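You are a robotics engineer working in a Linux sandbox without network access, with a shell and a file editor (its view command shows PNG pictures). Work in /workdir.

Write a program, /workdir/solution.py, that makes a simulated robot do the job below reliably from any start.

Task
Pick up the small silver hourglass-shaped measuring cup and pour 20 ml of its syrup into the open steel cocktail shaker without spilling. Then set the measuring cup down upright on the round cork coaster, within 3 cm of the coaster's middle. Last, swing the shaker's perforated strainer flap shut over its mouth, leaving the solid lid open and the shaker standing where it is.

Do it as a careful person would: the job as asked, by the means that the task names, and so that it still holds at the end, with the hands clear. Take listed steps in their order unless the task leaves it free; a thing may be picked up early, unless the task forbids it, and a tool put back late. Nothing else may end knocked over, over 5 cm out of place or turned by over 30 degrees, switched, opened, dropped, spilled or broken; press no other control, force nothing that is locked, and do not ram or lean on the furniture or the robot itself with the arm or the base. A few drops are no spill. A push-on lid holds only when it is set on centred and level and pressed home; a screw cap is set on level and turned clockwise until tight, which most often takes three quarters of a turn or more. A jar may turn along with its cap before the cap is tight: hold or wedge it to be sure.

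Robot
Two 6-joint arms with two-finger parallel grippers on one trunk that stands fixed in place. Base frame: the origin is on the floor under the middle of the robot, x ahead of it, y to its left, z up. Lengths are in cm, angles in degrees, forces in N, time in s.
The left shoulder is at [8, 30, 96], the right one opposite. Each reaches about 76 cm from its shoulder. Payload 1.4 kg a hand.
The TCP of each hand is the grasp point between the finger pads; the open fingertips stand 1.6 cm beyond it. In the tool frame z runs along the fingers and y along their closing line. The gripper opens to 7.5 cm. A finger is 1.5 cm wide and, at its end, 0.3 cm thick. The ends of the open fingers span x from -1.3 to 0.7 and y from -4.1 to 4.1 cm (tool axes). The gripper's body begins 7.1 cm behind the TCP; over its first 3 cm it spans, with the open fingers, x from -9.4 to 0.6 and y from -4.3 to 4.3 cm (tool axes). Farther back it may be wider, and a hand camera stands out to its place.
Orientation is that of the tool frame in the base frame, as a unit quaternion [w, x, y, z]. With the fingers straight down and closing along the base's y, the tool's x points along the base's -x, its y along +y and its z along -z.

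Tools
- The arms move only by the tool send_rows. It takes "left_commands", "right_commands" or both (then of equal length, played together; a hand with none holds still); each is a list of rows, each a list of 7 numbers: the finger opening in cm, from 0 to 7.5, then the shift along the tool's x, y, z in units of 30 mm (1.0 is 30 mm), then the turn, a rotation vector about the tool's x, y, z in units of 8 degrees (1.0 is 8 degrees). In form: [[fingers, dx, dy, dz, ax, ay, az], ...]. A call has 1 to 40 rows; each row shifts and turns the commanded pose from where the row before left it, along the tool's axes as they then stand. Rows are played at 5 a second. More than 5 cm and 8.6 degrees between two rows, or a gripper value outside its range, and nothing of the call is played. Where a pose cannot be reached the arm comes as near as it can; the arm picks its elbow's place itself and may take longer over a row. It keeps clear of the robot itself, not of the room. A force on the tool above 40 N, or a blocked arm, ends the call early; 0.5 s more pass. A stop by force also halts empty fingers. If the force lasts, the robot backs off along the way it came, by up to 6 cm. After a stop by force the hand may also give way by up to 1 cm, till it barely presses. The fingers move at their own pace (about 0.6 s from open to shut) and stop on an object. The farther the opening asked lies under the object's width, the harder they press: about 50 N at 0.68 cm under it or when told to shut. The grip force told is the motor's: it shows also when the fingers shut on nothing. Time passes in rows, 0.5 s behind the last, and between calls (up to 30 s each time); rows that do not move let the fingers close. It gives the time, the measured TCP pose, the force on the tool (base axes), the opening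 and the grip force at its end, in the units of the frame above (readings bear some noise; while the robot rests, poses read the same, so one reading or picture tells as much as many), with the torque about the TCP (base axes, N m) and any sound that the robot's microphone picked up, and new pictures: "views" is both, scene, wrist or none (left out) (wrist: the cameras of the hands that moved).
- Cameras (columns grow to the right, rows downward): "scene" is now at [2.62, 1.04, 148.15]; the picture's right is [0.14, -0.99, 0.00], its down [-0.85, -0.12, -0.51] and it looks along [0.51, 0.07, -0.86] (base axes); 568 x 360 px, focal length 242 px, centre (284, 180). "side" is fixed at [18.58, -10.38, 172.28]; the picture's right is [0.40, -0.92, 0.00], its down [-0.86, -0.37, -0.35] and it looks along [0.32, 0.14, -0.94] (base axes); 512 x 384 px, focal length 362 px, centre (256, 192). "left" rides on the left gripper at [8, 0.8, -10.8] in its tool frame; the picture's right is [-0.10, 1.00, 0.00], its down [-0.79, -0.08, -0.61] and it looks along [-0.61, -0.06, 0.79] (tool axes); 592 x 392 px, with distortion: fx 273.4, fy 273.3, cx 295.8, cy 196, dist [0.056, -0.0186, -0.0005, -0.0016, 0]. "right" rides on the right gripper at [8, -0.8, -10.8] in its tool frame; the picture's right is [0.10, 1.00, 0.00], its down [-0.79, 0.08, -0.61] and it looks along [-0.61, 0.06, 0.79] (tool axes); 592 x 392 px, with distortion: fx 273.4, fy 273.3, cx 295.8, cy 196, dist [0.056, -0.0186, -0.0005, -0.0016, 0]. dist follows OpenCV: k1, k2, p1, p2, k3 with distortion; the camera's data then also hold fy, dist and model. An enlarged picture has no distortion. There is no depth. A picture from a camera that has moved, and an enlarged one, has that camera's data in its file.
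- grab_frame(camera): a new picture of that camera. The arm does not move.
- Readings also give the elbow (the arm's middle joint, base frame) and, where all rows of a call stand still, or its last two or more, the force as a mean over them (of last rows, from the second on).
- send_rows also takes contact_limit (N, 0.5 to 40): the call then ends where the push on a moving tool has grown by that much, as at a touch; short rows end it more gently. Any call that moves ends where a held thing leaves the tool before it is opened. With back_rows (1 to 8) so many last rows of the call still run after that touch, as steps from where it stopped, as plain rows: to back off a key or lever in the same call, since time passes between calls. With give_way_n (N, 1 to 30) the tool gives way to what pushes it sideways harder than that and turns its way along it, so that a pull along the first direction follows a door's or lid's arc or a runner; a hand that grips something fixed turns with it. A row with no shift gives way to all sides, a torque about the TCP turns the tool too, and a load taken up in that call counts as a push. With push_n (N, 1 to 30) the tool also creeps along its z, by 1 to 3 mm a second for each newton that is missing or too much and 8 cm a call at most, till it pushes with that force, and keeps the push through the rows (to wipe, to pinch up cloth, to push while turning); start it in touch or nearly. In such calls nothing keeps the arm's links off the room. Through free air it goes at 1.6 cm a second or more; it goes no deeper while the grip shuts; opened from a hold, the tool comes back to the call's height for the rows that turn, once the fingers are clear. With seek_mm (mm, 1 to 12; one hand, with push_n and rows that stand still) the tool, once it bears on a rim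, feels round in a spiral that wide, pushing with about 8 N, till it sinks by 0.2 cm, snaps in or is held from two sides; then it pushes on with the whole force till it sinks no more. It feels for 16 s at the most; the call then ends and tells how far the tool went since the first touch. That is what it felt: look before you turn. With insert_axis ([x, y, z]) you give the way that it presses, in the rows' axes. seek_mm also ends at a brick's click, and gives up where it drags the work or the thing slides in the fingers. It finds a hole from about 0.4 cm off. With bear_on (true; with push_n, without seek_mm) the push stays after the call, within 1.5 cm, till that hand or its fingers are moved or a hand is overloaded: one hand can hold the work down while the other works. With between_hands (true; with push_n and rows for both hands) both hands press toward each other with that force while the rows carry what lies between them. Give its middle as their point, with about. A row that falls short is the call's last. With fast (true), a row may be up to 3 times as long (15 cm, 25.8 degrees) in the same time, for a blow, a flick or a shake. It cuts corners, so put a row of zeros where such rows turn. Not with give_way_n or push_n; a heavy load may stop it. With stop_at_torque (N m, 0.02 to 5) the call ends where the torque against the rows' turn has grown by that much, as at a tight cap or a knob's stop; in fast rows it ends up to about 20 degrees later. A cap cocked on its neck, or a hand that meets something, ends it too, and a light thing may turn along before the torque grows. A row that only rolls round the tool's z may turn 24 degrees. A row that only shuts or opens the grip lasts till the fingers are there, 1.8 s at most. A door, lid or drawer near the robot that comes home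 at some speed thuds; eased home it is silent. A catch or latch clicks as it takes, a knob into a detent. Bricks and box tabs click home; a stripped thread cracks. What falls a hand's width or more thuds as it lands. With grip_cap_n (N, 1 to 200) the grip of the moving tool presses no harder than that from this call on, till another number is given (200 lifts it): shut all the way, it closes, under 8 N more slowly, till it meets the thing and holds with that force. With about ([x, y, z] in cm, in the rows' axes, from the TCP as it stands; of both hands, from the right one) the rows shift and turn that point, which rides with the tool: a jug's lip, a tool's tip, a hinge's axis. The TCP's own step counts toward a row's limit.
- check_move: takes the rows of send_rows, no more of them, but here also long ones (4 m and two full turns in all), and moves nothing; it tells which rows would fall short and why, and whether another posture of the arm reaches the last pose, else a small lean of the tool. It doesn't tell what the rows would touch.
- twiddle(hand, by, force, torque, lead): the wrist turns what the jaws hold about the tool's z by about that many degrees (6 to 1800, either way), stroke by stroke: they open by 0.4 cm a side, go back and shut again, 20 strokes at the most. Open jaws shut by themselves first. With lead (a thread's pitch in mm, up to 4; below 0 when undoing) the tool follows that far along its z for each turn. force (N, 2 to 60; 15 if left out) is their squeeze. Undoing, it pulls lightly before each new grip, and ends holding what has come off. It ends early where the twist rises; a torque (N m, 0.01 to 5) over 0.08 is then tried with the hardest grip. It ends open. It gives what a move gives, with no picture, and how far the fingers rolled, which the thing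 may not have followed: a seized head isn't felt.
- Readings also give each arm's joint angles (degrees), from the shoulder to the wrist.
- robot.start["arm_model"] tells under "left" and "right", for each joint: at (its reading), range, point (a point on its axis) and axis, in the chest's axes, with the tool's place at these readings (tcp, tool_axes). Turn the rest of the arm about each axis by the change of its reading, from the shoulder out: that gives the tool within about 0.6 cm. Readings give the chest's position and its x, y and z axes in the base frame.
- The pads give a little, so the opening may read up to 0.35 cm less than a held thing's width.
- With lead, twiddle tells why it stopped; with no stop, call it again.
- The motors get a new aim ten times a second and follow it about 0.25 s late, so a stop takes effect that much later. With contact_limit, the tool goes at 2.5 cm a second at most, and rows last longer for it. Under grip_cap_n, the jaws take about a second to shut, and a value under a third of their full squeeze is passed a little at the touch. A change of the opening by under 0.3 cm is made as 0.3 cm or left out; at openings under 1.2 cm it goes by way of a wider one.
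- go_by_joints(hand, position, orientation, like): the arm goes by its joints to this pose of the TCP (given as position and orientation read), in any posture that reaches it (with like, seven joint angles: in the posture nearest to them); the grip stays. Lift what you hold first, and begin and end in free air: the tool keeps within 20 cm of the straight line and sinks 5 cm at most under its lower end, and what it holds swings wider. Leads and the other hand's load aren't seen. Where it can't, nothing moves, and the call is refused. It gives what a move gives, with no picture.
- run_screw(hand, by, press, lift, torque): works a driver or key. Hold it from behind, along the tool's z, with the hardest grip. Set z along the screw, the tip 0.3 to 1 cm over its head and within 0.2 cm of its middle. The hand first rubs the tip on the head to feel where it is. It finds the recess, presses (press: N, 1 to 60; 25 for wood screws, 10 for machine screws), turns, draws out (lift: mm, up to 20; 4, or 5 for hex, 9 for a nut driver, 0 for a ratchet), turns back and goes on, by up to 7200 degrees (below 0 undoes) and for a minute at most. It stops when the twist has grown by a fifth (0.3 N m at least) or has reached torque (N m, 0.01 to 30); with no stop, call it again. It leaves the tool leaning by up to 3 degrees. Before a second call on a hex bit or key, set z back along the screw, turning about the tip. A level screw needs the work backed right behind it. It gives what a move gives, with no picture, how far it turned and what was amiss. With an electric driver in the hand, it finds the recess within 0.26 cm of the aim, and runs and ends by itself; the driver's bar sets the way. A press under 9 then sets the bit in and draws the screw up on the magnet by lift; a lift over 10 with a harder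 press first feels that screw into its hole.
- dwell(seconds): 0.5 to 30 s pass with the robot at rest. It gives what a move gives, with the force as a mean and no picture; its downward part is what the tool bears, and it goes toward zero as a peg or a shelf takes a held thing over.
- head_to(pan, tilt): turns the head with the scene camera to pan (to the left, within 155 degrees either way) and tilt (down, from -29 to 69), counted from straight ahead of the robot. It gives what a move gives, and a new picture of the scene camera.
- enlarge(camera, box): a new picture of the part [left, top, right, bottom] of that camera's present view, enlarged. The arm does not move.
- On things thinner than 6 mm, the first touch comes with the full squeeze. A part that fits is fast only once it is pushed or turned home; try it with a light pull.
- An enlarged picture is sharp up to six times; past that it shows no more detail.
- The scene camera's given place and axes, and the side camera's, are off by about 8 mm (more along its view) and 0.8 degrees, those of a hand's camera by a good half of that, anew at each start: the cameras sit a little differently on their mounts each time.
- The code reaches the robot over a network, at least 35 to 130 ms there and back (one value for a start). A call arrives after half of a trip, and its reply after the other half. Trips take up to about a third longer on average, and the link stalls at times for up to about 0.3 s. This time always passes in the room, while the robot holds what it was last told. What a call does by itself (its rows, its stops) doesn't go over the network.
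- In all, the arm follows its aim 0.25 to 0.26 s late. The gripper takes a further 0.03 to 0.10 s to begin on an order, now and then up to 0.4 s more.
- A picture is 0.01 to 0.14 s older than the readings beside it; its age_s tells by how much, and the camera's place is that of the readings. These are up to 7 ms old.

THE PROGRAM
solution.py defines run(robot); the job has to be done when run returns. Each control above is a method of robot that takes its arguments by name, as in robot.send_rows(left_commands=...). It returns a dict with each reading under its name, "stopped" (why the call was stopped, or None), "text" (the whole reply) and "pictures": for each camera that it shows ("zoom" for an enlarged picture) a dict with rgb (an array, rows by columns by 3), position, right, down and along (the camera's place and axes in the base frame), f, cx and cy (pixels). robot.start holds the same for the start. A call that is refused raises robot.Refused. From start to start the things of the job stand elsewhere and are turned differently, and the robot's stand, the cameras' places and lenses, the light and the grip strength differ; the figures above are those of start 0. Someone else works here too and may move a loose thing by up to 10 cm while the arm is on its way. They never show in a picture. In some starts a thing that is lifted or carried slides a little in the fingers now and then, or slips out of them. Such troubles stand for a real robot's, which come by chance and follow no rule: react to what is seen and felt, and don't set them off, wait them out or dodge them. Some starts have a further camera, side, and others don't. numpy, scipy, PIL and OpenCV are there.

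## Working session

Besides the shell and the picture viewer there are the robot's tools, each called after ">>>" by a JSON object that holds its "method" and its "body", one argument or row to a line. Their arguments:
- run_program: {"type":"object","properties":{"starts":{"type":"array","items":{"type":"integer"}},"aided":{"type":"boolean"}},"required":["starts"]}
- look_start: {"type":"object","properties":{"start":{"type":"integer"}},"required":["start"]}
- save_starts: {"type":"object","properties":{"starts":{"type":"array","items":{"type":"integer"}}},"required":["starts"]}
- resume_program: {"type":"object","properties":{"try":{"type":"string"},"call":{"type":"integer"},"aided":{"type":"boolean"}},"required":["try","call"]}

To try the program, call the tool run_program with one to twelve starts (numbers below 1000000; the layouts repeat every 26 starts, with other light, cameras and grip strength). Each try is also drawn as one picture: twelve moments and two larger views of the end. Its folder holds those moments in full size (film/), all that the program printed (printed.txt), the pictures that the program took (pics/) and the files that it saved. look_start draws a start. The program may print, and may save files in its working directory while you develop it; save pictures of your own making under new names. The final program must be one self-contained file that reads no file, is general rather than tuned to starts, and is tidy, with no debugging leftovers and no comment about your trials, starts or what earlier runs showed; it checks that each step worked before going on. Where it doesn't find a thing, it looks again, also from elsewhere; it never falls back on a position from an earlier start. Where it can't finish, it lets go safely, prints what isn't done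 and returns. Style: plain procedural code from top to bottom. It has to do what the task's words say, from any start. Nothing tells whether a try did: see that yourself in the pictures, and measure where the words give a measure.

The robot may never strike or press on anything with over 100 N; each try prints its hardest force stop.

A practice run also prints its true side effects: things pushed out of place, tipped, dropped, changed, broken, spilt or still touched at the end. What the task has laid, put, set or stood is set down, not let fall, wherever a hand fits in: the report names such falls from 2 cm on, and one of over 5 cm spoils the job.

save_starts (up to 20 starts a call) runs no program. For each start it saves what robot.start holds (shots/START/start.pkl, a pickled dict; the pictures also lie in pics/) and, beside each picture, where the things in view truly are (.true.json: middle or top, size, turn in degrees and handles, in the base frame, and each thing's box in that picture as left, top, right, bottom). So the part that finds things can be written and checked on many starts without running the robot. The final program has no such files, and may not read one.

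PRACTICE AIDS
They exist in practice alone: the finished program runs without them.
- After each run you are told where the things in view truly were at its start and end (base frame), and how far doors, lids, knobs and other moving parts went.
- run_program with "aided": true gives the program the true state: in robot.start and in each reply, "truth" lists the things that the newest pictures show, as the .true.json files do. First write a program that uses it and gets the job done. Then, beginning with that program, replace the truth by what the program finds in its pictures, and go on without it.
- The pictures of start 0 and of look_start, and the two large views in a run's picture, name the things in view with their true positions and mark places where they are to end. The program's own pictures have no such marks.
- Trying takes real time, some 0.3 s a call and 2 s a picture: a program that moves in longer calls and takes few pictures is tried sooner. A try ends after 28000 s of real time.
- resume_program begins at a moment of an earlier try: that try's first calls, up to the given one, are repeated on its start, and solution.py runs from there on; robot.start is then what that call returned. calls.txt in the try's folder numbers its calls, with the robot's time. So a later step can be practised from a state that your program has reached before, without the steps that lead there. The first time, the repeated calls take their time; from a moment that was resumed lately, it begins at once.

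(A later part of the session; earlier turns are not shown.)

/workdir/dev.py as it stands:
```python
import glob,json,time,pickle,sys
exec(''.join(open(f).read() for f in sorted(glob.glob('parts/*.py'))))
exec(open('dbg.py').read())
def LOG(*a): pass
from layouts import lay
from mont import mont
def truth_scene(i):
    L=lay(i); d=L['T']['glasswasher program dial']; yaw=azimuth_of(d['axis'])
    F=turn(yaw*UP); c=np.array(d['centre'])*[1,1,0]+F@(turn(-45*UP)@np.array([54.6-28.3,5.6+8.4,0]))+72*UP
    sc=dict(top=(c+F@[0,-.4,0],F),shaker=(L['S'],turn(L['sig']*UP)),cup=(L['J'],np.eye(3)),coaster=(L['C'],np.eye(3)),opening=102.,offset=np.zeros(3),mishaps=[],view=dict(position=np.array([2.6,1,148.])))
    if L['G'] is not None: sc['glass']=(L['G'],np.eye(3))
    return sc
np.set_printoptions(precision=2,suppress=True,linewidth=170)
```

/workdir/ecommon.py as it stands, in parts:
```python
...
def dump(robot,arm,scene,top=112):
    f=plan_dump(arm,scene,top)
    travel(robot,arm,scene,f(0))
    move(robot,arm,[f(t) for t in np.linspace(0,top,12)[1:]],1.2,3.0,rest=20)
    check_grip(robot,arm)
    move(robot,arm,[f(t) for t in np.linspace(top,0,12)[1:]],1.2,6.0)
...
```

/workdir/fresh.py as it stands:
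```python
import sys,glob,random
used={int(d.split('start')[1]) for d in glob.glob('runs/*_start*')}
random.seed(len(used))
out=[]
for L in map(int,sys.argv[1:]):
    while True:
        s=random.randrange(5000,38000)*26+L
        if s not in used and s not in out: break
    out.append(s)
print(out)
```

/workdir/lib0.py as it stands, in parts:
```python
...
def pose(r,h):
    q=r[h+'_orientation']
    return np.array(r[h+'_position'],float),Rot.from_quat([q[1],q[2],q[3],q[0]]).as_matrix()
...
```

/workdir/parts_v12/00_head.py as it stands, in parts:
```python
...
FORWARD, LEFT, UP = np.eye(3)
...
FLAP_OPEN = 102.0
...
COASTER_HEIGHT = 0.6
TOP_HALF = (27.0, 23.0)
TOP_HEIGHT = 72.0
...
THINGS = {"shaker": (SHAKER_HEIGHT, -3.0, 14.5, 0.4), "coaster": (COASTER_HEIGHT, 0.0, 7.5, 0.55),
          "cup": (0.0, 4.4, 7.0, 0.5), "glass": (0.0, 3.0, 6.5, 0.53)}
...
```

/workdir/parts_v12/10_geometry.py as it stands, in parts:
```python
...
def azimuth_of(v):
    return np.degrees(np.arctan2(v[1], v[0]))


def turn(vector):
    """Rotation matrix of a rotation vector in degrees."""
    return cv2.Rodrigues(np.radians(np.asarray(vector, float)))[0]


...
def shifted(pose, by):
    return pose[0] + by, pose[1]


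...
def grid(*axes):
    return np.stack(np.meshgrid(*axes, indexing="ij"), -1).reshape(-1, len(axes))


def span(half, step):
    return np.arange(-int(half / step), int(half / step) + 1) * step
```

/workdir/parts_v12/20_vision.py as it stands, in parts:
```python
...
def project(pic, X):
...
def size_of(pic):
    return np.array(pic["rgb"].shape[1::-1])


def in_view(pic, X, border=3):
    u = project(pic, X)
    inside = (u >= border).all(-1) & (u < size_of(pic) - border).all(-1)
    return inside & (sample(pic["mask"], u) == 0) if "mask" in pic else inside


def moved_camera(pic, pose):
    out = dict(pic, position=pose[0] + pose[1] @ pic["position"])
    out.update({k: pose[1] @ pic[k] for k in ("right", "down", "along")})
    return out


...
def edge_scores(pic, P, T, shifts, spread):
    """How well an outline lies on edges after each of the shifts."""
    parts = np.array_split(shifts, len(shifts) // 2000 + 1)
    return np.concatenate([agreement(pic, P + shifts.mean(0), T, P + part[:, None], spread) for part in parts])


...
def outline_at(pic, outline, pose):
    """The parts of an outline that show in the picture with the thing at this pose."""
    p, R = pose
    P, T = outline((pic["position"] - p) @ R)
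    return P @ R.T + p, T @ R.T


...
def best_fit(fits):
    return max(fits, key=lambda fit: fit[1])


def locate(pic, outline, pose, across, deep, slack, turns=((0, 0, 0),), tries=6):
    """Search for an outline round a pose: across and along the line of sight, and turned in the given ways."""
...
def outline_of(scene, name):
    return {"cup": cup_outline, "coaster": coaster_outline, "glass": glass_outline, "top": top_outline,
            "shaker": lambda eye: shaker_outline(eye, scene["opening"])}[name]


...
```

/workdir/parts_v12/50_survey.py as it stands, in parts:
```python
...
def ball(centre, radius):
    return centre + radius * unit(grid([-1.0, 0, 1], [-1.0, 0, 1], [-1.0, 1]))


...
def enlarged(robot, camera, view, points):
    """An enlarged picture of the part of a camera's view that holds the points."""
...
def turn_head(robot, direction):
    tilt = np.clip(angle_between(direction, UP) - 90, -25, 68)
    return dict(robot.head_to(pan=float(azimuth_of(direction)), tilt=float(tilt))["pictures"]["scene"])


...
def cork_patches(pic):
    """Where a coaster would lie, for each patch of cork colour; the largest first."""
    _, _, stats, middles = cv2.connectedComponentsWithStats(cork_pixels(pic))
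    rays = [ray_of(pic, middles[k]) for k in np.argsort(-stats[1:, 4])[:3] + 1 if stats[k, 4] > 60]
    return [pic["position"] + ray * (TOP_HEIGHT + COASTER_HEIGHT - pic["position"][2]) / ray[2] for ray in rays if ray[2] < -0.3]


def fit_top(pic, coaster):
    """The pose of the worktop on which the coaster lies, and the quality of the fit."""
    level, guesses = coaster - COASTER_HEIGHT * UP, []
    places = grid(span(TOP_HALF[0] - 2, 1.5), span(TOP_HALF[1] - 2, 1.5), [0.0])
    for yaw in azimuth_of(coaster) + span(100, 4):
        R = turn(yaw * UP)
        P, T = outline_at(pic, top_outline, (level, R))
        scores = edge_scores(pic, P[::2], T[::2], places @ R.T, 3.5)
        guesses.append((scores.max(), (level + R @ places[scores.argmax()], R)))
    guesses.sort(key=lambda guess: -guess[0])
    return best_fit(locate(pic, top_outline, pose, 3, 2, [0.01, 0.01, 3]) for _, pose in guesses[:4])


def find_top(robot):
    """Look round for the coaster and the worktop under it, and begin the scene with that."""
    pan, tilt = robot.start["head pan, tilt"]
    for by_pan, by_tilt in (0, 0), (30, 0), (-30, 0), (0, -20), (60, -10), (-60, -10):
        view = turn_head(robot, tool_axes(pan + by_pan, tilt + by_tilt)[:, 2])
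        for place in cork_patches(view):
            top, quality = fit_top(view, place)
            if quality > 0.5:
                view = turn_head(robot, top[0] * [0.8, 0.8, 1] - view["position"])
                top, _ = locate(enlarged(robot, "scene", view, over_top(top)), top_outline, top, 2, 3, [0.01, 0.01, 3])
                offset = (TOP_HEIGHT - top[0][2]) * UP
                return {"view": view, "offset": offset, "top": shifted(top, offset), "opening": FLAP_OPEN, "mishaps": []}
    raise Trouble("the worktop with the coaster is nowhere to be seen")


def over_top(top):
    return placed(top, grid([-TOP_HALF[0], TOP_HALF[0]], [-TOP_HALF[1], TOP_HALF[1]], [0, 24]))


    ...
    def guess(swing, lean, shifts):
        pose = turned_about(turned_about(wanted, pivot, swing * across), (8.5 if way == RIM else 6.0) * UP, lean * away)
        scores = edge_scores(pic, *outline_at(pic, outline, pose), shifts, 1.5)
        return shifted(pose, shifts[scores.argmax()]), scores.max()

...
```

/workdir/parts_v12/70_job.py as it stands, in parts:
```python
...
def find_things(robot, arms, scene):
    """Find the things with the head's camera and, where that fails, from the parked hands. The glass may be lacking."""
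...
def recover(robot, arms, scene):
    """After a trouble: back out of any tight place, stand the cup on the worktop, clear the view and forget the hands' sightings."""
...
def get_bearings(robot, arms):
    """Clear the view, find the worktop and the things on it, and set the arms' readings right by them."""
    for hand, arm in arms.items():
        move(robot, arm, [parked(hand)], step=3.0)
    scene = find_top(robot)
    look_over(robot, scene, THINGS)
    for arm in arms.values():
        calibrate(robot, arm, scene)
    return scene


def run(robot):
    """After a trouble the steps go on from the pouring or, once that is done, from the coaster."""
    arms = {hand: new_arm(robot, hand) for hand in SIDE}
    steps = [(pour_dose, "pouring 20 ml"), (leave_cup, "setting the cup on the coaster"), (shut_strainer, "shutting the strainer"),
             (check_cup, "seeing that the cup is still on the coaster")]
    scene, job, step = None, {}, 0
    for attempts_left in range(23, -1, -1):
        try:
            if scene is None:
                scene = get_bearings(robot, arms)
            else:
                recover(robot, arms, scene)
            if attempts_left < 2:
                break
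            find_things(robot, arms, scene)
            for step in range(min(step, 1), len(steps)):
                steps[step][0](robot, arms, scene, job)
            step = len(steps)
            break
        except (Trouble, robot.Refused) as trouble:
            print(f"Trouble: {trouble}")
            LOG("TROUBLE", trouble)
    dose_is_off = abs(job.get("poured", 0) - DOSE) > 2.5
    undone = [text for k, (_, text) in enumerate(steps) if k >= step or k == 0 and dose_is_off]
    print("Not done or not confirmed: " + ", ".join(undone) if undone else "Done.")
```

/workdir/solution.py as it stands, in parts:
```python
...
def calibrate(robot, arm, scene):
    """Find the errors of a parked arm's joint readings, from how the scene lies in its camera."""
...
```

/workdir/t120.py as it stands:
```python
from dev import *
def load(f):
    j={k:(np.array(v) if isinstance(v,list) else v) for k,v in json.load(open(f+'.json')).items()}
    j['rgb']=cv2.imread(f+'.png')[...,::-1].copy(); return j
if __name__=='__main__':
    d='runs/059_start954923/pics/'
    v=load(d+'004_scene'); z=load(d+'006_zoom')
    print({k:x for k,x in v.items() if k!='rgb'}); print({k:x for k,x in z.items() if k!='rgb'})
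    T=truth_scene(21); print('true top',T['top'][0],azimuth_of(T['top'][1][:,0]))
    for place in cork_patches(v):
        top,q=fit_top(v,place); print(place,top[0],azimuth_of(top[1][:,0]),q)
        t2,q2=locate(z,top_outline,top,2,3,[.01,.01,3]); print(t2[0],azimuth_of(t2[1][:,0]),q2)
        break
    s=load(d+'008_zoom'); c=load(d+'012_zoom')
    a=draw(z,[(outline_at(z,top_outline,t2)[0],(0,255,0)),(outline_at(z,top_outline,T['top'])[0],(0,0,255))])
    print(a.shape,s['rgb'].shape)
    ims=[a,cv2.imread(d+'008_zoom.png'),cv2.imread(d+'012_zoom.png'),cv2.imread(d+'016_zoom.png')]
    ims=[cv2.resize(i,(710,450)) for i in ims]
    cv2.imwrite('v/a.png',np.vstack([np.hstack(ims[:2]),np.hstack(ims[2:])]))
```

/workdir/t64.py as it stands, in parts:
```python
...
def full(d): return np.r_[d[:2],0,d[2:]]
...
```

View /workdir/v/a.png

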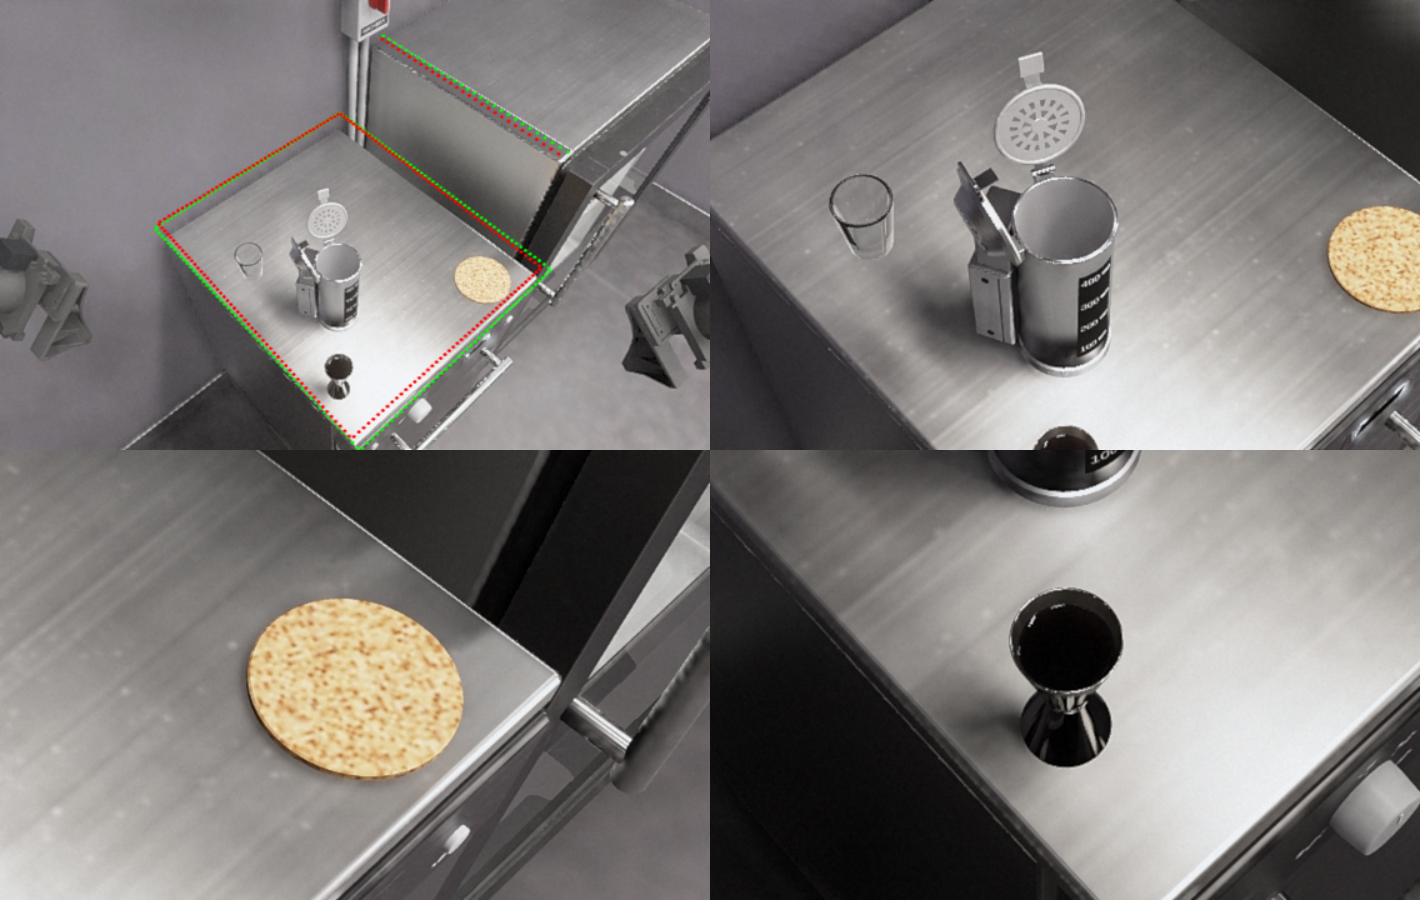

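```bash
cd /workdir && export OMP_NUM_THREADS=1 && ls -d runs/0[3-5]*_start* | wc -l && cat > t121.py <<'E'
from t120 import *
import os
from multiprocessing import Pool
def one(d):
    fs=sorted(f[:-5] for f in glob.glob(d+'/pics/*.json') if '/000_' not in f and 'true' not in f)
    if len(fs)<3 or not fs[0].endswith('scene') or not fs[1].endswith('scene') or not fs[2].endswith('zoom'): return d,None
    v,z=load(fs[0]),load(fs[2])
    for place in cork_patches(v):
        top,q=fit_top(v,place)
        if q>0.5: break
    else: return d,None
    t=time.time(); a=locate(z,top_outline,top,2,3,[.01,.01,3]); t1=time.time()
    b=locate(z,top_outline,top,4,8,[.01,.01,3],tries=12); t2=time.time()
    return d,(top,q,a,b,t1-t,t2-t1)
if __name__=='__main__':
    ds={d.split('start')[1]:d for d in sorted(glob.glob('runs/0[3-5]*_start*'))}
    R=[r for r in Pool(2).map(one,list(ds.values()))]
    print(len(R),'skipped',[d for d,r in R if r is None])
    R=[r for r in R if r[1] is not None]; pickle.dump(R,open('/tmp/tops.pkl','wb'))
    for d,(top,q,a,b,t1,t2) in sorted(R,key=lambda r:r[1][2][1]):
        if a[1]<0.62 or np.linalg.norm(a[0][0]-b[0][0])>0.4: print(d,int(d.split('start')[1])%26,'%.2f z%.1f'%(q,top[0][2]),'| %.2f z%.1f | %.2f z%.1f'%(a[1],a[0][0][2],b[1],b[0][0][2]),b[0][0]-a[0][0],'%.1f %.1f'%(t1,t2))
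    for i in 2,3: print(np.percentile([r[i][1] for _,r in R],[0,5,25,50,75,100]),np.percentile([r[i][0][0][2] for _,r in R],[0,5,25,50,75,95,100]))
E
time python3 t121.py
```

```text
242
172 skipped ['runs/049_start7']
runs/059_start954923 21 0.57 z73.5 | 0.47 z74.0 | 0.74 z67.8 [ 2.02  0.4  -6.16] 0.1 0.1
runs/046_start180784 6 0.82 z71.3 | 0.68 z71.1 | 0.71 z70.7 [ 0.63  0.07 -0.31] 0.1 0.1
runs/039_start28 2 0.70 z71.2 | 0.68 z72.8 | 0.68 z71.6 [ 0.91  0.63 -1.28] 0.1 0.1
runs/030_start4116 8 0.77 z69.9 | 0.71 z69.6 | 0.72 z68.8 [ 0.61  0.24 -0.83] 0.0 0.1
[0.47 0.65 0.71 0.75 0.77 0.82] [68.4  69.61 70.71 71.55 72.31 73.31 75.49]
[0.62 0.65 0.71 0.75 0.77 0.82] [67.81 69.51 70.69 71.5  72.26 73.27 75.49]
real	1m2.704s
user	1m56.742s
sys	0m1.170s
```

```bash
cd /workdir && export OMP_NUM_THREADS=1 && cat > t122.py <<'E'
from t120 import *
R=pickle.load(open('/tmp/tops.pkl','rb'))
T={i:truth_scene(i) for i in range(26)}
E=np.array([r[3][0][0]-T[int(d.split('start')[1])%26]['top'][0] for d,r in R])
print('mean',E.mean(0),'sd',E.std(0)); print(np.corrcoef(E.T))
for k in 0,1:
    p=np.polyfit(E[:,2],E[:,k],1); print(p,(E[:,k]-np.polyval(p,E[:,2])).std())
for (d,r),e in zip(R,E):
    if abs(e[2])>2.3 or np.linalg.norm(e[:2]-E.mean(0)[:2])>3.2: print(d,e,azimuth_of(r[3][0][1][:,0]))
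E
python3 t122.py
```

```text
mean [ 0.42  0.27 -0.52] sd [0.85 0.87 1.22]
[[ 1.   -0.04  0.09]
 [-0.04  1.   -0.08]
 [ 0.09 -0.08  1.  ]]
[0.07 0.46] 0.8508990567396062
[-0.06  0.24] 0.8700622071663779
runs/030_start4116 [-0.24  1.27 -3.23] 45.49009535402917
runs/044_start8 [ 0.74  0.1  -2.51] 45.24385340356973
runs/036_start268 [ 1.45  0.37 -2.75] 45.68456145615339
runs/045_start32 [ 1.14 -0.1  -2.98] -0.02733919138689909
runs/045_start26 [ 0.4   0.08 -2.34] 44.73470933441049
runs/039_start49 [ 0.66 -0.73 -3.6 ] 44.28840645643509
runs/040_start978013 [ 1.24 -1.27 -3.48] 44.803131138041635
runs/043_start13 [-0.7   0.12 -3.04] 45.17025697416854
runs/043_start4 [1.72 1.14 2.47] 44.381119673818624
runs/047_start818354 [ 1.11  1.56 -2.96] 45.7782305450788
runs/052_start229385 [-0.35  1.39 -2.38] 44.232632209333914
runs/052_start432102 [ 0.03  0.99 -2.48] 45.369031317950146
runs/057_start208053 [1.06 0.68 3.49] 45.233148651571064
runs/054_start347332 [-0.46  0.29 -2.36] 44.602124020655346
runs/059_start954923 [-0.16 -0.29 -4.19] 45.47830607132774
```

```bash
cd /workdir && export OMP_NUM_THREADS=1 && python3 - <<'E'
s=open('parts/50_survey.py').read()
s=s.replace('''    return best_fit(locate(pic, top_outline, pose, 3, 2, [0.01, 0.01, 3]) for _, pose in guesses[:4])
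''','''    return best_fit(locate_top(pic, pose) for _, pose in guesses[:4])
''')
s=s.replace('''def fit_top(pic, coaster):''','''def locate_top(pic, top):
    """The worktop near a pose. The search goes deep, since the head's camera may put it several cm too high or too low."""
    return locate(pic, top_outline, top, 4, 8, [0.01, 0.01, 3], tries=12)


def fit_top(pic, coaster):''')
s=s.replace('''                view = turn_head(robot, top[0] * [0.8, 0.8, 1] - view["position"])
                top, _ = locate(enlarged(robot, "scene", view, over_top(top)), top_outline, top, 2, 3, [0.01, 0.01, 3])
                offset = (TOP_HEIGHT - top[0][2]) * UP
                return {"view": view, "offset": offset, "top": shifted(top, offset), "opening": FLAP_OPEN, "mishaps": []}
''','''                facing = turn_head(robot, top[0] * [0.8, 0.8, 1] - view["position"])
                top, quality = locate_top(enlarged(robot, "scene", facing, over_top(top)), top)
                offset = (TOP_HEIGHT - top[0][2]) * UP
                if quality > 0.5:
                    return {"view": facing, "offset": offset, "top": shifted(top, offset), "opening": FLAP_OPEN, "mishaps": []}
''')
open('parts/50_survey.py','w').write(s)
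E
cat > t123.py <<'E'
from t120 import *
from multiprocessing import Pool
R=pickle.load(open('/tmp/tops.pkl','rb'))
def one(a):
    d,r=a
    fs=sorted(f[:-5] for f in glob.glob(d+'/pics/*.json') if '/000_' not in f and 'true' not in f)
    ref=r[3][0][0]; out=[]
    for want in None,66.5,77.0:
        dz=0 if want is None else want-ref[2]
        v,z=(moved_camera(load(f),(dz*UP,np.eye(3))) for f in (fs[0],fs[2]))
        t=time.time(); top,q=fit_top(v,cork_patches(v)[0]); t2,q2=locate_top(z,top)
        out.append((q,q2,np.linalg.norm(t2[0]-dz*UP-ref),time.time()-t))
    return out
if __name__=='__main__':
    O=np.array(Pool(2).map(one,R))
    for k in range(3):
        print(k,[np.percentile(O[:,k,j],[0,5,50,95,100]) for j in range(4)])
        for (d,_),o in zip(R,O[:,k]):
            if o[0]<0.55 or o[1]<0.58 or o[2]>0.6: print('  ',d,o)
E
time python3 t123.py; for n in shaker coaster cup glass; do for d in runs/0[45]*_start*; do [ -f $d/log.txt ] && grep " survey $n " $d/log.txt | head -1 | awk '{print $NF}'; done | sort -n | head -8 | xargs echo $n; done
```

```text
0 [array([0.67, 0.72, 0.78, 0.82, 0.89]), array([0.6 , 0.66, 0.75, 0.8 , 0.82]), array([0.  , 0.  , 0.  , 0.23, 3.42]), array([0.61, 0.64, 0.86, 1.02, 1.11])]
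   runs/030_start4116 [0.78 0.73 0.89 0.83]
   runs/036_start60 [0.76 0.69 0.84 0.83]
   runs/040_start926502 [0.82 0.7  2.78 0.91]
   runs/042_start11 [0.73 0.67 0.75 1.07]
   runs/046_start171227 [0.73 0.64 0.98 0.89]
   runs/057_start208053 [0.7  0.67 2.91 0.67]
   runs/059_start928555 [0.74 0.6  3.42 0.68]
1 [array([0.67, 0.72, 0.78, 0.82, 0.88]), array([0.59, 0.66, 0.75, 0.8 , 0.82]), array([0.  , 0.  , 0.01, 0.32, 2.87]), array([0.61, 0.64, 0.88, 1.  , 1.03])]
   runs/030_start4116 [0.78 0.71 1.06 0.92]
   runs/043_start5 [0.78 0.69 1.89 0.92]
   runs/036_start60 [0.76 0.68 0.85 0.7 ]
   runs/042_start11 [0.73 0.67 0.76 0.81]
   runs/044_start25 [0.76 0.65 0.91 0.96]
   runs/046_start938498 [0.68 0.63 2.3  0.96]
   runs/053_start279246 [0.82 0.75 1.04 0.9 ]
   runs/057_start208053 [0.7  0.66 2.87 1.01]
2 [array([0.63, 0.7 , 0.77, 0.82, 0.89]), array([0.62, 0.66, 0.75, 0.8 , 0.82]), array([ 0.  ,  0.  ,  0.02,  3.14, 16.4 ]), array([0.5 , 0.6 , 0.82, 0.98, 1.21])]
   runs/041_start16 [ 0.77  0.68 14.81  0.89]
   runs/041_start17 [0.75 0.62 3.26 0.81]
   runs/030_start4116 [0.79 0.73 0.99 0.69]
   runs/043_start5 [0.81 0.66 1.55 0.97]
   runs/036_start60 [0.77 0.71 0.85 0.76]
   runs/035_start86 [ 0.78  0.68 14.92  0.88]
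   runs/040_start926502 [0.81 0.7  2.7  0.93]
   runs/040_start953713 [0.75 0.68 1.11 0.58]
   runs/042_start11 [0.73 0.67 0.74 0.8 ]
   runs/043_start4 [ 0.7   0.69 16.4   0.86]
   runs/046_start171227 [0.73 0.64 0.98 0.67]
   runs/047_start283084 [0.8  0.72 1.04 1.02]
   runs/052_start849302 [0.76 0.65 0.64 0.93]
   runs/053_start158927 [ 0.77  0.7  15.13  0.72]
   runs/053_start279246 [0.84 0.75 1.06 0.94]
   runs/053_start339917 [0.81 0.69 0.95 0.7 ]
   runs/057_start208053 [0.72 0.67 3.02 0.95]
   runs/054_start271737 [ 0.66  0.73 14.75  0.73]
   runs/057_start457415 [0.71 0.63 0.92 0.63]
   runs/059_start508992 [ 0.78  0.69 14.57  0.87]
   runs/059_start702929 [ 0.74  0.67 15.    0.82]
   runs/059_start928555 [ 0.68  0.67 14.95  0.65]
shaker 0.34 0.48 0.52 0.55 0.56 0.57 0.57 0.58
coaster 0.71 0.72 0.72 0.74 0.74 0.76 0.78 0.78
cup 0.62 0.63 0.64 0.64 0.64 0.64 0.65 0.65
glass 0.26 0.26 0.26 0.26 0.27 0.27 0.28 0.29
real	3m43.715s
user	7m4.094s
sys	0m2.346s
```

```bash
cd /workdir && export OMP_NUM_THREADS=1 && cat > t124.py <<'E'
from t120 import *
from multiprocessing import Pool
R=pickle.load(open('/tmp/tops.pkl','rb'))
def one(a):
    d,r=a
    fs=sorted(f[:-5] for f in glob.glob(d+'/pics/*.json') if '/000_' not in f and 'true' not in f)
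    z=load(fs[2]); top=r[3][0]; ray=top[0]-z['position']; out=[]
    for h in np.arange(64,79.1,1.0):
        p,q=locate(z,top_outline,shifted(top,ray*(h-top[0][2])/ray[2]),3,0.5,[.01,.01,3])
        out.append((*p[0],azimuth_of(p[1][:,0]),q))
    return np.array(out)
if __name__=='__main__':
    O=Pool(2).map(one,R); pickle.dump(O,open('/tmp/land.pkl','wb'))
    for (d,r),o in zip(R,O):
        b=o[o[:,4].argmax()]; far=np.linalg.norm(o[:,:3]-b[:3],axis=1)>1.5; s=o[far][o[far,4].argmax()]
        if np.linalg.norm(b[:3]-r[3][0][0])>0.6 or s[4]>b[4]-0.05: print(d,int(d.split('start')[1])%26,'used z%.1f q%.2f | best z%.1f q%.2f | second'%(r[2][0][0][2],r[2][1],b[2],b[4]),s[:3]-b[:3],'%.2f'%s[4])
E
time python3 t124.py
```

```text
runs/041_start17 17 used z72.2 q0.68 | best z72.2 q0.68 | second [-0.91 -0.63  1.44] 0.64
runs/043_start5 5 used z73.5 q0.66 | best z71.8 q0.68 | second [-1.68 -0.96  3.09] 0.66
runs/036_start60 8 used z70.4 q0.68 | best z71.0 q0.69 | second [-1.43 -0.03  5.4 ] 0.57
runs/045_start32 6 used z69.0 q0.77 | best z69.1 q0.79 | second [-1.42 -0.42  1.15] 0.76
runs/039_start28 2 used z72.8 q0.68 | best z70.6 q0.69 | second [-1.6  -1.02  2.12] 0.68
runs/045_start29 3 used z71.4 q0.76 | best z71.4 q0.76 | second [-1.1  -0.88  1.57] 0.73
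runs/045_start35 9 used z70.6 q0.68 | best z70.6 q0.68 | second [-1.07 -1.08  0.01] 0.65
runs/045_start40 14 used z72.4 q0.70 | best z72.2 q0.71 | second [-0.91 -0.63  1.04] 0.71
runs/040_start953713 7 used z70.4 q0.68 | best z71.0 q0.68 | second [-3.79 -2.81  5.4 ] 0.58
runs/042_start11 11 used z70.7 q0.65 | best z70.7 q0.65 | second [ 1.24  1.06 -0.3 ] 0.65
runs/044_start25 25 used z70.9 q0.66 | best z71.5 q0.66 | second [-0.85 -0.81  1.4 ] 0.62
runs/043_start4 4 used z74.5 q0.64 | best z74.7 q0.65 | second [ 0.52  0.08 -1.94] 0.65
runs/046_start313144 0 used z72.8 q0.67 | best z71.0 q0.72 | second [-0.99 -0.73  1.76] 0.67
runs/046_start639733 3 used z72.8 q0.69 | best z73.0 q0.70 | second [-1.09 -0.92  1.68] 0.66
runs/046_start938498 2 used z73.2 q0.63 | best z71.0 q0.64 | second [-0.7   0.03  2.24] 0.64
runs/047_start283084 22 used z70.5 q0.69 | best z70.6 q0.69 | second [-1.56 -1.06  2.04] 0.68
runs/047_start434650 8 used z70.4 q0.64 | best z70.3 q0.66 | second [-0.97 -0.66  1.43] 0.63
runs/047_start553316 10 used z72.4 q0.71 | best z72.4 q0.71 | second [-0.88 -0.61  1.09] 0.67
runs/052_start849302 12 used z71.2 q0.66 | best z71.5 q0.70 | second [-0.97 -0.73  1.71] 0.63
runs/053_start279246 6 used z71.4 q0.75 | best z70.8 q0.76 | second [-1.41 -0.42  1.09] 0.73
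runs/057_start208053 1 used z75.5 q0.65 | best z74.4 q0.65 | second [-0.92 -0.67  1.15] 0.64
runs/054_start347332 24 used z69.6 q0.65 | best z71.2 q0.71 | second [ 1.06 -0.92 -1.75] 0.69
runs/057_start457415 23 used z71.8 q0.64 | best z71.9 q0.66 | second [-1.6  -1.14  2.19] 0.61
runs/059_start702929 19 used z70.6 q0.69 | best z70.5 q0.69 | second [-1.17 -0.89  1.69] 0.66
runs/059_start928555 17 used z70.0 q0.62 | best z72.6 q0.60 | second [ 0.96  1.09 -1.66] 0.60
real	1m9.131s
user	2m14.008s
sys	0m0.432s
```

```bash
cd /workdir && export OMP_NUM_THREADS=1 && cat > t125.py <<'E'
from t120 import *
from multiprocessing import Pool
R=pickle.load(open('/tmp/tops.pkl','rb'))
T={i:truth_scene(i) for i in range(26)}
def one(a):
    d,r=a; sc=T[int(d.split('start')[1])%26]
    fs=sorted(f[:-5] for f in glob.glob(d+'/pics/*.json') if '/000_' not in f and 'true' not in f)
    pics=[load(f) for f in fs[4:16]]; pics=[p for p in pics if p['position'][2]>140]; out={}
    for name in 'shaker','coaster','cup':
        mid=sc[name][0]+THINGS[name][1]*UP
        ok=[p for p in pics if p['f']>450 and in_view(p,ball(mid,THINGS[name][2]*0.6)).all()]
        if not ok: out[name]=(np.full(3,np.nan),0,None); continue
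        p=min(ok,key=lambda p: np.linalg.norm(project(p,mid)-size_of(p)/2)-0.02*p['f'])
        pose,q=locate(p,outline_of(sc,name),sc[name],3.5,7,[.01,.01,8 if name=='shaker' else .01],tries=12)
        out[name]=(pose[0]-sc[name][0],q,p['f'])
    return out
if __name__=='__main__':
    O=Pool(2).map(one,R); pickle.dump(O,open('/tmp/things.pkl','wb'))
    L=pickle.load(open('/tmp/land.pkl','rb'))
    Z=np.array([[r[2][0][0][2]-72,r[3][0][0][2]-72,l[l[:,4].argmax(),2]-72]+[o[n][0][2] for n in ('shaker','coaster','cup')] for (d,r),o,l in zip(R,O,L)])
    names=['used','wide','best','shaker','coaster','cup']
    for i in range(6):
        print(names[i],' '.join('%6.2f/%4.2f/%4.2f'%(np.nanmedian(Z[:,i]-Z[:,j]),1.48*np.nanmedian(np.abs(Z[:,i]-Z[:,j]-np.nanmedian(Z[:,i]-Z[:,j]))),np.nanstd(Z[:,i]-Z[:,j])) for j in range(6)))
    for (d,r),z,o in zip(R,Z,O):
        if np.nanmax(np.abs(z[:3]-z[3]))>1.5: print(d,z,[round(o[n][1],2) for n in o])
E
time python3 t125.py
```

```text
used   0.00/0.00/0.00   0.00/0.00/0.48   0.03/0.11/0.62   0.20/0.49/0.64  -0.34/0.32/0.74  -0.36/1.02/1.16
wide   0.00/0.00/0.48   0.00/0.00/0.00   0.03/0.11/0.39   0.19/0.49/0.54  -0.35/0.34/0.61  -0.37/1.02/1.11
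best  -0.03/0.11/0.62  -0.03/0.11/0.39   0.00/0.00/0.00   0.15/0.51/0.56  -0.37/0.34/0.63  -0.49/1.06/1.10
shaker  -0.20/0.49/0.64  -0.19/0.49/0.54  -0.15/0.51/0.56   0.00/0.00/0.00  -0.50/0.53/0.68  -0.59/0.90/0.99
coaster   0.34/0.32/0.74   0.35/0.34/0.61   0.37/0.34/0.63   0.50/0.53/0.68   0.00/0.00/0.00  -0.03/1.00/1.15
cup   0.36/1.02/1.16   0.37/1.02/1.11   0.49/1.06/1.10   0.59/0.90/0.99   0.03/1.00/1.15   0.00/0.00/0.00
runs/045_start46 [-0.71 -0.72 -0.66  1.21 -0.27  1.67] [np.float64(0.59), np.float64(0.84), np.float64(0.64)]
runs/039_start28 [ 0.84 -0.44 -1.36 -1.48  0.67 -0.61] [np.float64(0.67), np.float64(0.88), np.float64(0.69)]
runs/046_start313144 [ 0.78  0.78 -0.96 -1.14 -0.88 -1.49] [np.float64(0.62), np.float64(0.98), np.float64(0.72)]
runs/046_start938498 [ 1.17  1.17 -1.01  0.55  0.51 -2.  ] [np.float64(0.59), np.float64(0.68), np.float64(0.58)]
runs/057_start208053 [3.49 3.49 2.43 1.92 1.56 1.36] [np.float64(0.76), np.float64(0.85), np.float64(0.77)]
runs/059_start928555 [-1.96 -1.96  0.63 -1.92 -2.01 -2.19] [np.float64(0.62), np.float64(0.97), np.float64(0.63)]
runs/059_start954923 [ 1.97 -4.19 -4.21 -2.81 -3.18 -1.91] [np.float64(0.7), np.float64(0.92), np.float64(0.7)]
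real	1m27.871s
user	2m34.581s
sys	0m4.329s
```

```bash
cd /workdir && export OMP_NUM_THREADS=1 && cat > t126.py <<'E'
from t120 import *
import t120,dev
from multiprocessing import Pool
R=pickle.load(open('/tmp/tops.pkl','rb')); TH=pickle.load(open('/tmp/things.pkl','rb'))
def first(pic,coaster):
    level, guesses = coaster - COASTER_HEIGHT * UP, []
    places = grid(span(TOP_HALF[0] - 2, 1.5), span(TOP_HALF[1] - 2, 1.5), [0.0])
    for yaw in azimuth_of(coaster) + span(100, 4):
        Rr = turn(yaw * UP)
        P, T = outline_at(pic, top_outline, (level, Rr))
        scores = edge_scores(pic, P[::2], T[::2], places @ Rr.T, 3.5)
        guesses.append((scores.max(), (level + Rr @ places[scores.argmax()], Rr)))
    guesses.sort(key=lambda guess: -guess[0]); return [g[1] for g in guesses[:4]]
def one(a):
    (d,r),th=a
    fs=sorted(f[:-5] for f in glob.glob(d+'/pics/*.json') if '/000_' not in f and 'true' not in f)
    zt=72+np.nanmedian([th['shaker'][0][2]+.2,th['coaster'][0][2]-.35,r[3][0][0][2]-72]); out=[]
    for want in None,67.5,76.0:
        dz=0 if want is None else want-zt
        v,z=(moved_camera(load(f),(dz*UP,np.eye(3))) for f in (fs[0],fs[2])); G=first(v,cork_patches(v)[0]); row=[]
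        for deep1,tries1 in (2,6),(5,10):
            top,q=best_fit(locate(v,top_outline,g,3,deep1,[.01,.01,3],tries=tries1) for g in G)
            for deep2,tries2 in (3,6),(8,12),(7,24):
                t2,q2=locate(z,top_outline,top,4 if deep2>3 else 2,deep2,[.01,.01,3],tries=tries2)
                row.append((q,q2,t2[0][2]-dz-zt,np.linalg.norm((t2[0]-r[3][0][0])[:2])))
        out.append(row)
    return out
if __name__=='__main__':
    O=np.array(Pool(2).map(one,list(zip(R,TH)))); pickle.dump(O,open('/tmp/combo.pkl','wb'))
    for k in range(3):
        for j in range(6):
            o=O[:,k,j]; print(k,j,'q1<.5:',(o[:,0]<.5).sum(),'q2<.5:',(o[:,1]<.5).sum(),'|dz|>1.5:',(abs(o[:,2])>1.5).sum(),'>2.5:',(abs(o[:,2])>2.5).sum(),'max %.1f'%abs(o[:,2]).max(),'xy>2.5:',(o[:,3]>2.5).sum(), 'minq %.2f %.2f'%(o[:,0].min(),o[:,1].min()))
E
time python3 t126.py
```

```text
0 0 q1<.5: 0 q2<.5: 1 |dz|>1.5: 2 >2.5: 1 max 5.5 xy>2.5: 0 minq 0.57 0.47
0 1 q1<.5: 0 q2<.5: 0 |dz|>1.5: 1 >2.5: 0 max 1.7 xy>2.5: 0 minq 0.57 0.62
0 2 q1<.5: 0 q2<.5: 0 |dz|>1.5: 1 >2.5: 0 max 1.7 xy>2.5: 0 minq 0.57 0.62
0 3 q1<.5: 0 q2<.5: 0 |dz|>1.5: 3 >2.5: 0 max 2.0 xy>2.5: 0 minq 0.67 0.57
0 4 q1<.5: 0 q2<.5: 0 |dz|>1.5: 3 >2.5: 1 max 2.6 xy>2.5: 0 minq 0.67 0.60
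0 5 q1<.5: 0 q2<.5: 0 |dz|>1.5: 3 >2.5: 1 max 2.6 xy>2.5: 0 minq 0.67 0.60
1 0 q1<.5: 0 q2<.5: 2 |dz|>1.5: 110 >2.5: 39 max 6.2 xy>2.5: 13 minq 0.54 0.47
1 1 q1<.5: 0 q2<.5: 0 |dz|>1.5: 1 >2.5: 0 max 2.1 xy>2.5: 0 minq 0.54 0.58
1 2 q1<.5: 0 q2<.5: 0 |dz|>1.5: 1 >2.5: 0 max 2.1 xy>2.5: 0 minq 0.54 0.58
1 3 q1<.5: 0 q2<.5: 0 |dz|>1.5: 5 >2.5: 2 max 4.3 xy>2.5: 1 minq 0.65 0.56
1 4 q1<.5: 0 q2<.5: 0 |dz|>1.5: 3 >2.5: 1 max 2.6 xy>2.5: 0 minq 0.65 0.61
1 5 q1<.5: 0 q2<.5: 0 |dz|>1.5: 3 >2.5: 1 max 2.6 xy>2.5: 0 minq 0.65 0.61
2 0 q1<.5: 36 q2<.5: 49 |dz|>1.5: 84 >2.5: 83 max 8.3 xy>2.5: 84 minq 0.43 0.42
2 1 q1<.5: 36 q2<.5: 3 |dz|>1.5: 83 >2.5: 83 max 13.5 xy>2.5: 85 minq 0.43 0.48
2 2 q1<.5: 36 q2<.5: 3 |dz|>1.5: 83 >2.5: 83 max 13.5 xy>2.5: 85 minq 0.43 0.48
2 3 q1<.5: 0 q2<.5: 0 |dz|>1.5: 1 >2.5: 0 max 1.7 xy>2.5: 0 minq 0.63 0.59
2 4 q1<.5: 0 q2<.5: 0 |dz|>1.5: 1 >2.5: 0 max 1.7 xy>2.5: 0 minq 0.63 0.59
2 5 q1<.5: 0 q2<.5: 0 |dz|>1.5: 1 >2.5: 0 max 1.7 xy>2.5: 0 minq 0.63 0.59
real	6m28.285s
user	12m4.712s
sys	0m3.019s
```

```bash
cd /workdir && export OMP_NUM_THREADS=1 && sed -i 's/return locate(pic, top_outline, top, 4, 8, \[0.01, 0.01, 3\], tries=12)/return locate(pic, top_outline, top, 3, 5, [0.01, 0.01, 3], tries=12)/' parts/50_survey.py && cat > t127.py <<'E'
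from t120 import *
from multiprocessing import Pool
R=pickle.load(open('/tmp/tops.pkl','rb')); TH=pickle.load(open('/tmp/things.pkl','rb'))
def one(a):
    (d,r),th=a
    fs=sorted(f[:-5] for f in glob.glob(d+'/pics/*.json') if '/000_' not in f and 'true' not in f)
    zt=72+np.nanmedian([th['shaker'][0][2]+.2,th['coaster'][0][2]-.35,r[3][0][0][2]-72]); out=[]
    for want in None,67.0,76.5:
        dz=0 if want is None else want-zt
        v,z=(moved_camera(load(f),(dz*UP,np.eye(3))) for f in (fs[0],fs[2]))
        top,q=fit_top(v,cork_patches(v)[0]); t2,q2=locate_top(z,top)
        out.append((q,q2,t2[0][2]-dz-zt,np.linalg.norm((t2[0]-r[3][0][0])[:2]),top[0][2]-dz-zt))
    return out
if __name__=='__main__':
    O=np.array(Pool(2).map(one,list(zip(R,TH))))
    for k in range(3):
        o=O[:,k]; print(k,'q1<.5:',(o[:,0]<.5).sum(),'q2<.5:',(o[:,1]<.5).sum(),'|dz|>1.5:',(abs(o[:,2])>1.5).sum(),'>2.5:',(abs(o[:,2])>2.5).sum(),'max %.1f'%abs(o[:,2]).max(),'xy>2.5:',(o[:,3]>2.5).sum(), 'minq %.2f %.2f'%(o[:,0].min(),o[:,1].min()))
        for (d,_),x in zip(R,o):
            if abs(x[2])>1.5: print('  ',d,x)
E
time python3 t127.py
```

```text
0 q1<.5: 0 q2<.5: 0 |dz|>1.5: 3 >2.5: 1 max 2.6 xy>2.5: 0 minq 0.67 0.60
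   runs/040_start926502 [0.82 0.7  1.96 1.85 1.1 ]
   runs/046_start313144 [0.78 0.66 1.71 0.01 0.25]
   runs/059_start928555 [0.74 0.6  2.56 2.27 2.35]
1 q1<.5: 0 q2<.5: 0 |dz|>1.5: 2 >2.5: 0 max 1.9 xy>2.5: 0 minq 0.60 0.62
   runs/040_start926502 [0.79 0.7  1.91 1.8  1.15]
   runs/046_start313144 [0.77 0.66 1.72 0.01 0.34]
2 q1<.5: 0 q2<.5: 0 |dz|>1.5: 3 >2.5: 0 max 1.9 xy>2.5: 0 minq 0.64 0.58
   runs/040_start926502 [0.82 0.7  1.9  1.79 0.97]
   runs/046_start313144 [ 0.78  0.66  1.67  0.01 -0.08]
   runs/046_start938498 [ 0.69  0.63 -1.57  0.57 -0.71]
real	2m46.901s
user	5m10.190s
sys	0m2.577s
```

```bash
cd /workdir && python3 - <<'E'
s=open('parts/70_job.py').read()
s=s.replace('''        calibrate(robot, arm, scene)
    return scene
''','''        calibrate(robot, arm, scene)
    find_things(robot, arms, scene)
    return scene
''')
s=s.replace('''            if scene is None:
                scene = get_bearings(robot, arms)
            else:
                recover(robot, arms, scene)
            if attempts_left < 2:
                break
            find_things(robot, arms, scene)
''','''            if scene is not None:
                recover(robot, arms, scene)
            if attempts_left < 2:
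                break
            if scene is None:
                scene = get_bearings(robot, arms)
            else:
                find_things(robot, arms, scene)
''')
open('parts/70_job.py','w').write(s)
E
diff -r parts parts_v12; ./final.sh; python3 unused.py; cp -r parts parts_v13; cp solution.py solution_060.py; python3 fresh.py 21 17 20 24 0 2 7 5
```

```text
diff -r parts/50_survey.py parts_v12/50_survey.py
88,92d87
< def locate_top(pic, top):
<     """The worktop near a pose. The search goes deep, since the head's camera may put it several cm too high or too low."""
<     return locate(pic, top_outline, top, 3, 5, [0.01, 0.01, 3], tries=12)
< 
< 
103c98
<     return best_fit(locate_top(pic, pose) for _, pose in guesses[:4])
---
>     return best_fit(locate(pic, top_outline, pose, 3, 2, [0.01, 0.01, 3]) for _, pose in guesses[:4])
114,115c109,110
<                 facing = turn_head(robot, top[0] * [0.8, 0.8, 1] - view["position"])
<                 top, quality = locate_top(enlarged(robot, "scene", facing, over_top(top)), top)
---
>                 view = turn_head(robot, top[0] * [0.8, 0.8, 1] - view["position"])
>                 top, _ = locate(enlarged(robot, "scene", view, over_top(top)), top_outline, top, 2, 3, [0.01, 0.01, 3])
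117,118c112
<                 if quality > 0.5:
<                     return {"view": facing, "offset": offset, "top": shifted(top, offset), "opening": FLAP_OPEN, "mishaps": []}
---
>                 return {"view": view, "offset": offset, "top": shifted(top, offset), "opening": FLAP_OPEN, "mishaps": []}
diff -r parts/70_job.py parts_v12/70_job.py
435d434
<     find_things(robot, arms, scene)
447,450d445
<             if scene is not None:
<                 recover(robot, arms, scene)
<             if attempts_left < 2:
<                 break
454c449,452
<                 find_things(robot, arms, scene)
---
>                 recover(robot, arms, scene)
>             if attempts_left < 2:
>                 break
>             find_things(robot, arms, scene)
1770 solution.py
coaster_outline unused locals {'eye'}
top_outline unused locals {'eye'}
finger_outline unused locals {'eye'}
calibrate unused locals {'eye'}
shut_strainer unused locals {'job'}
check_cup unused locals {'arms'}
undefined []
[257109, 417213, 701370, 759510, 484614, 509108, 935435, 801741]
```

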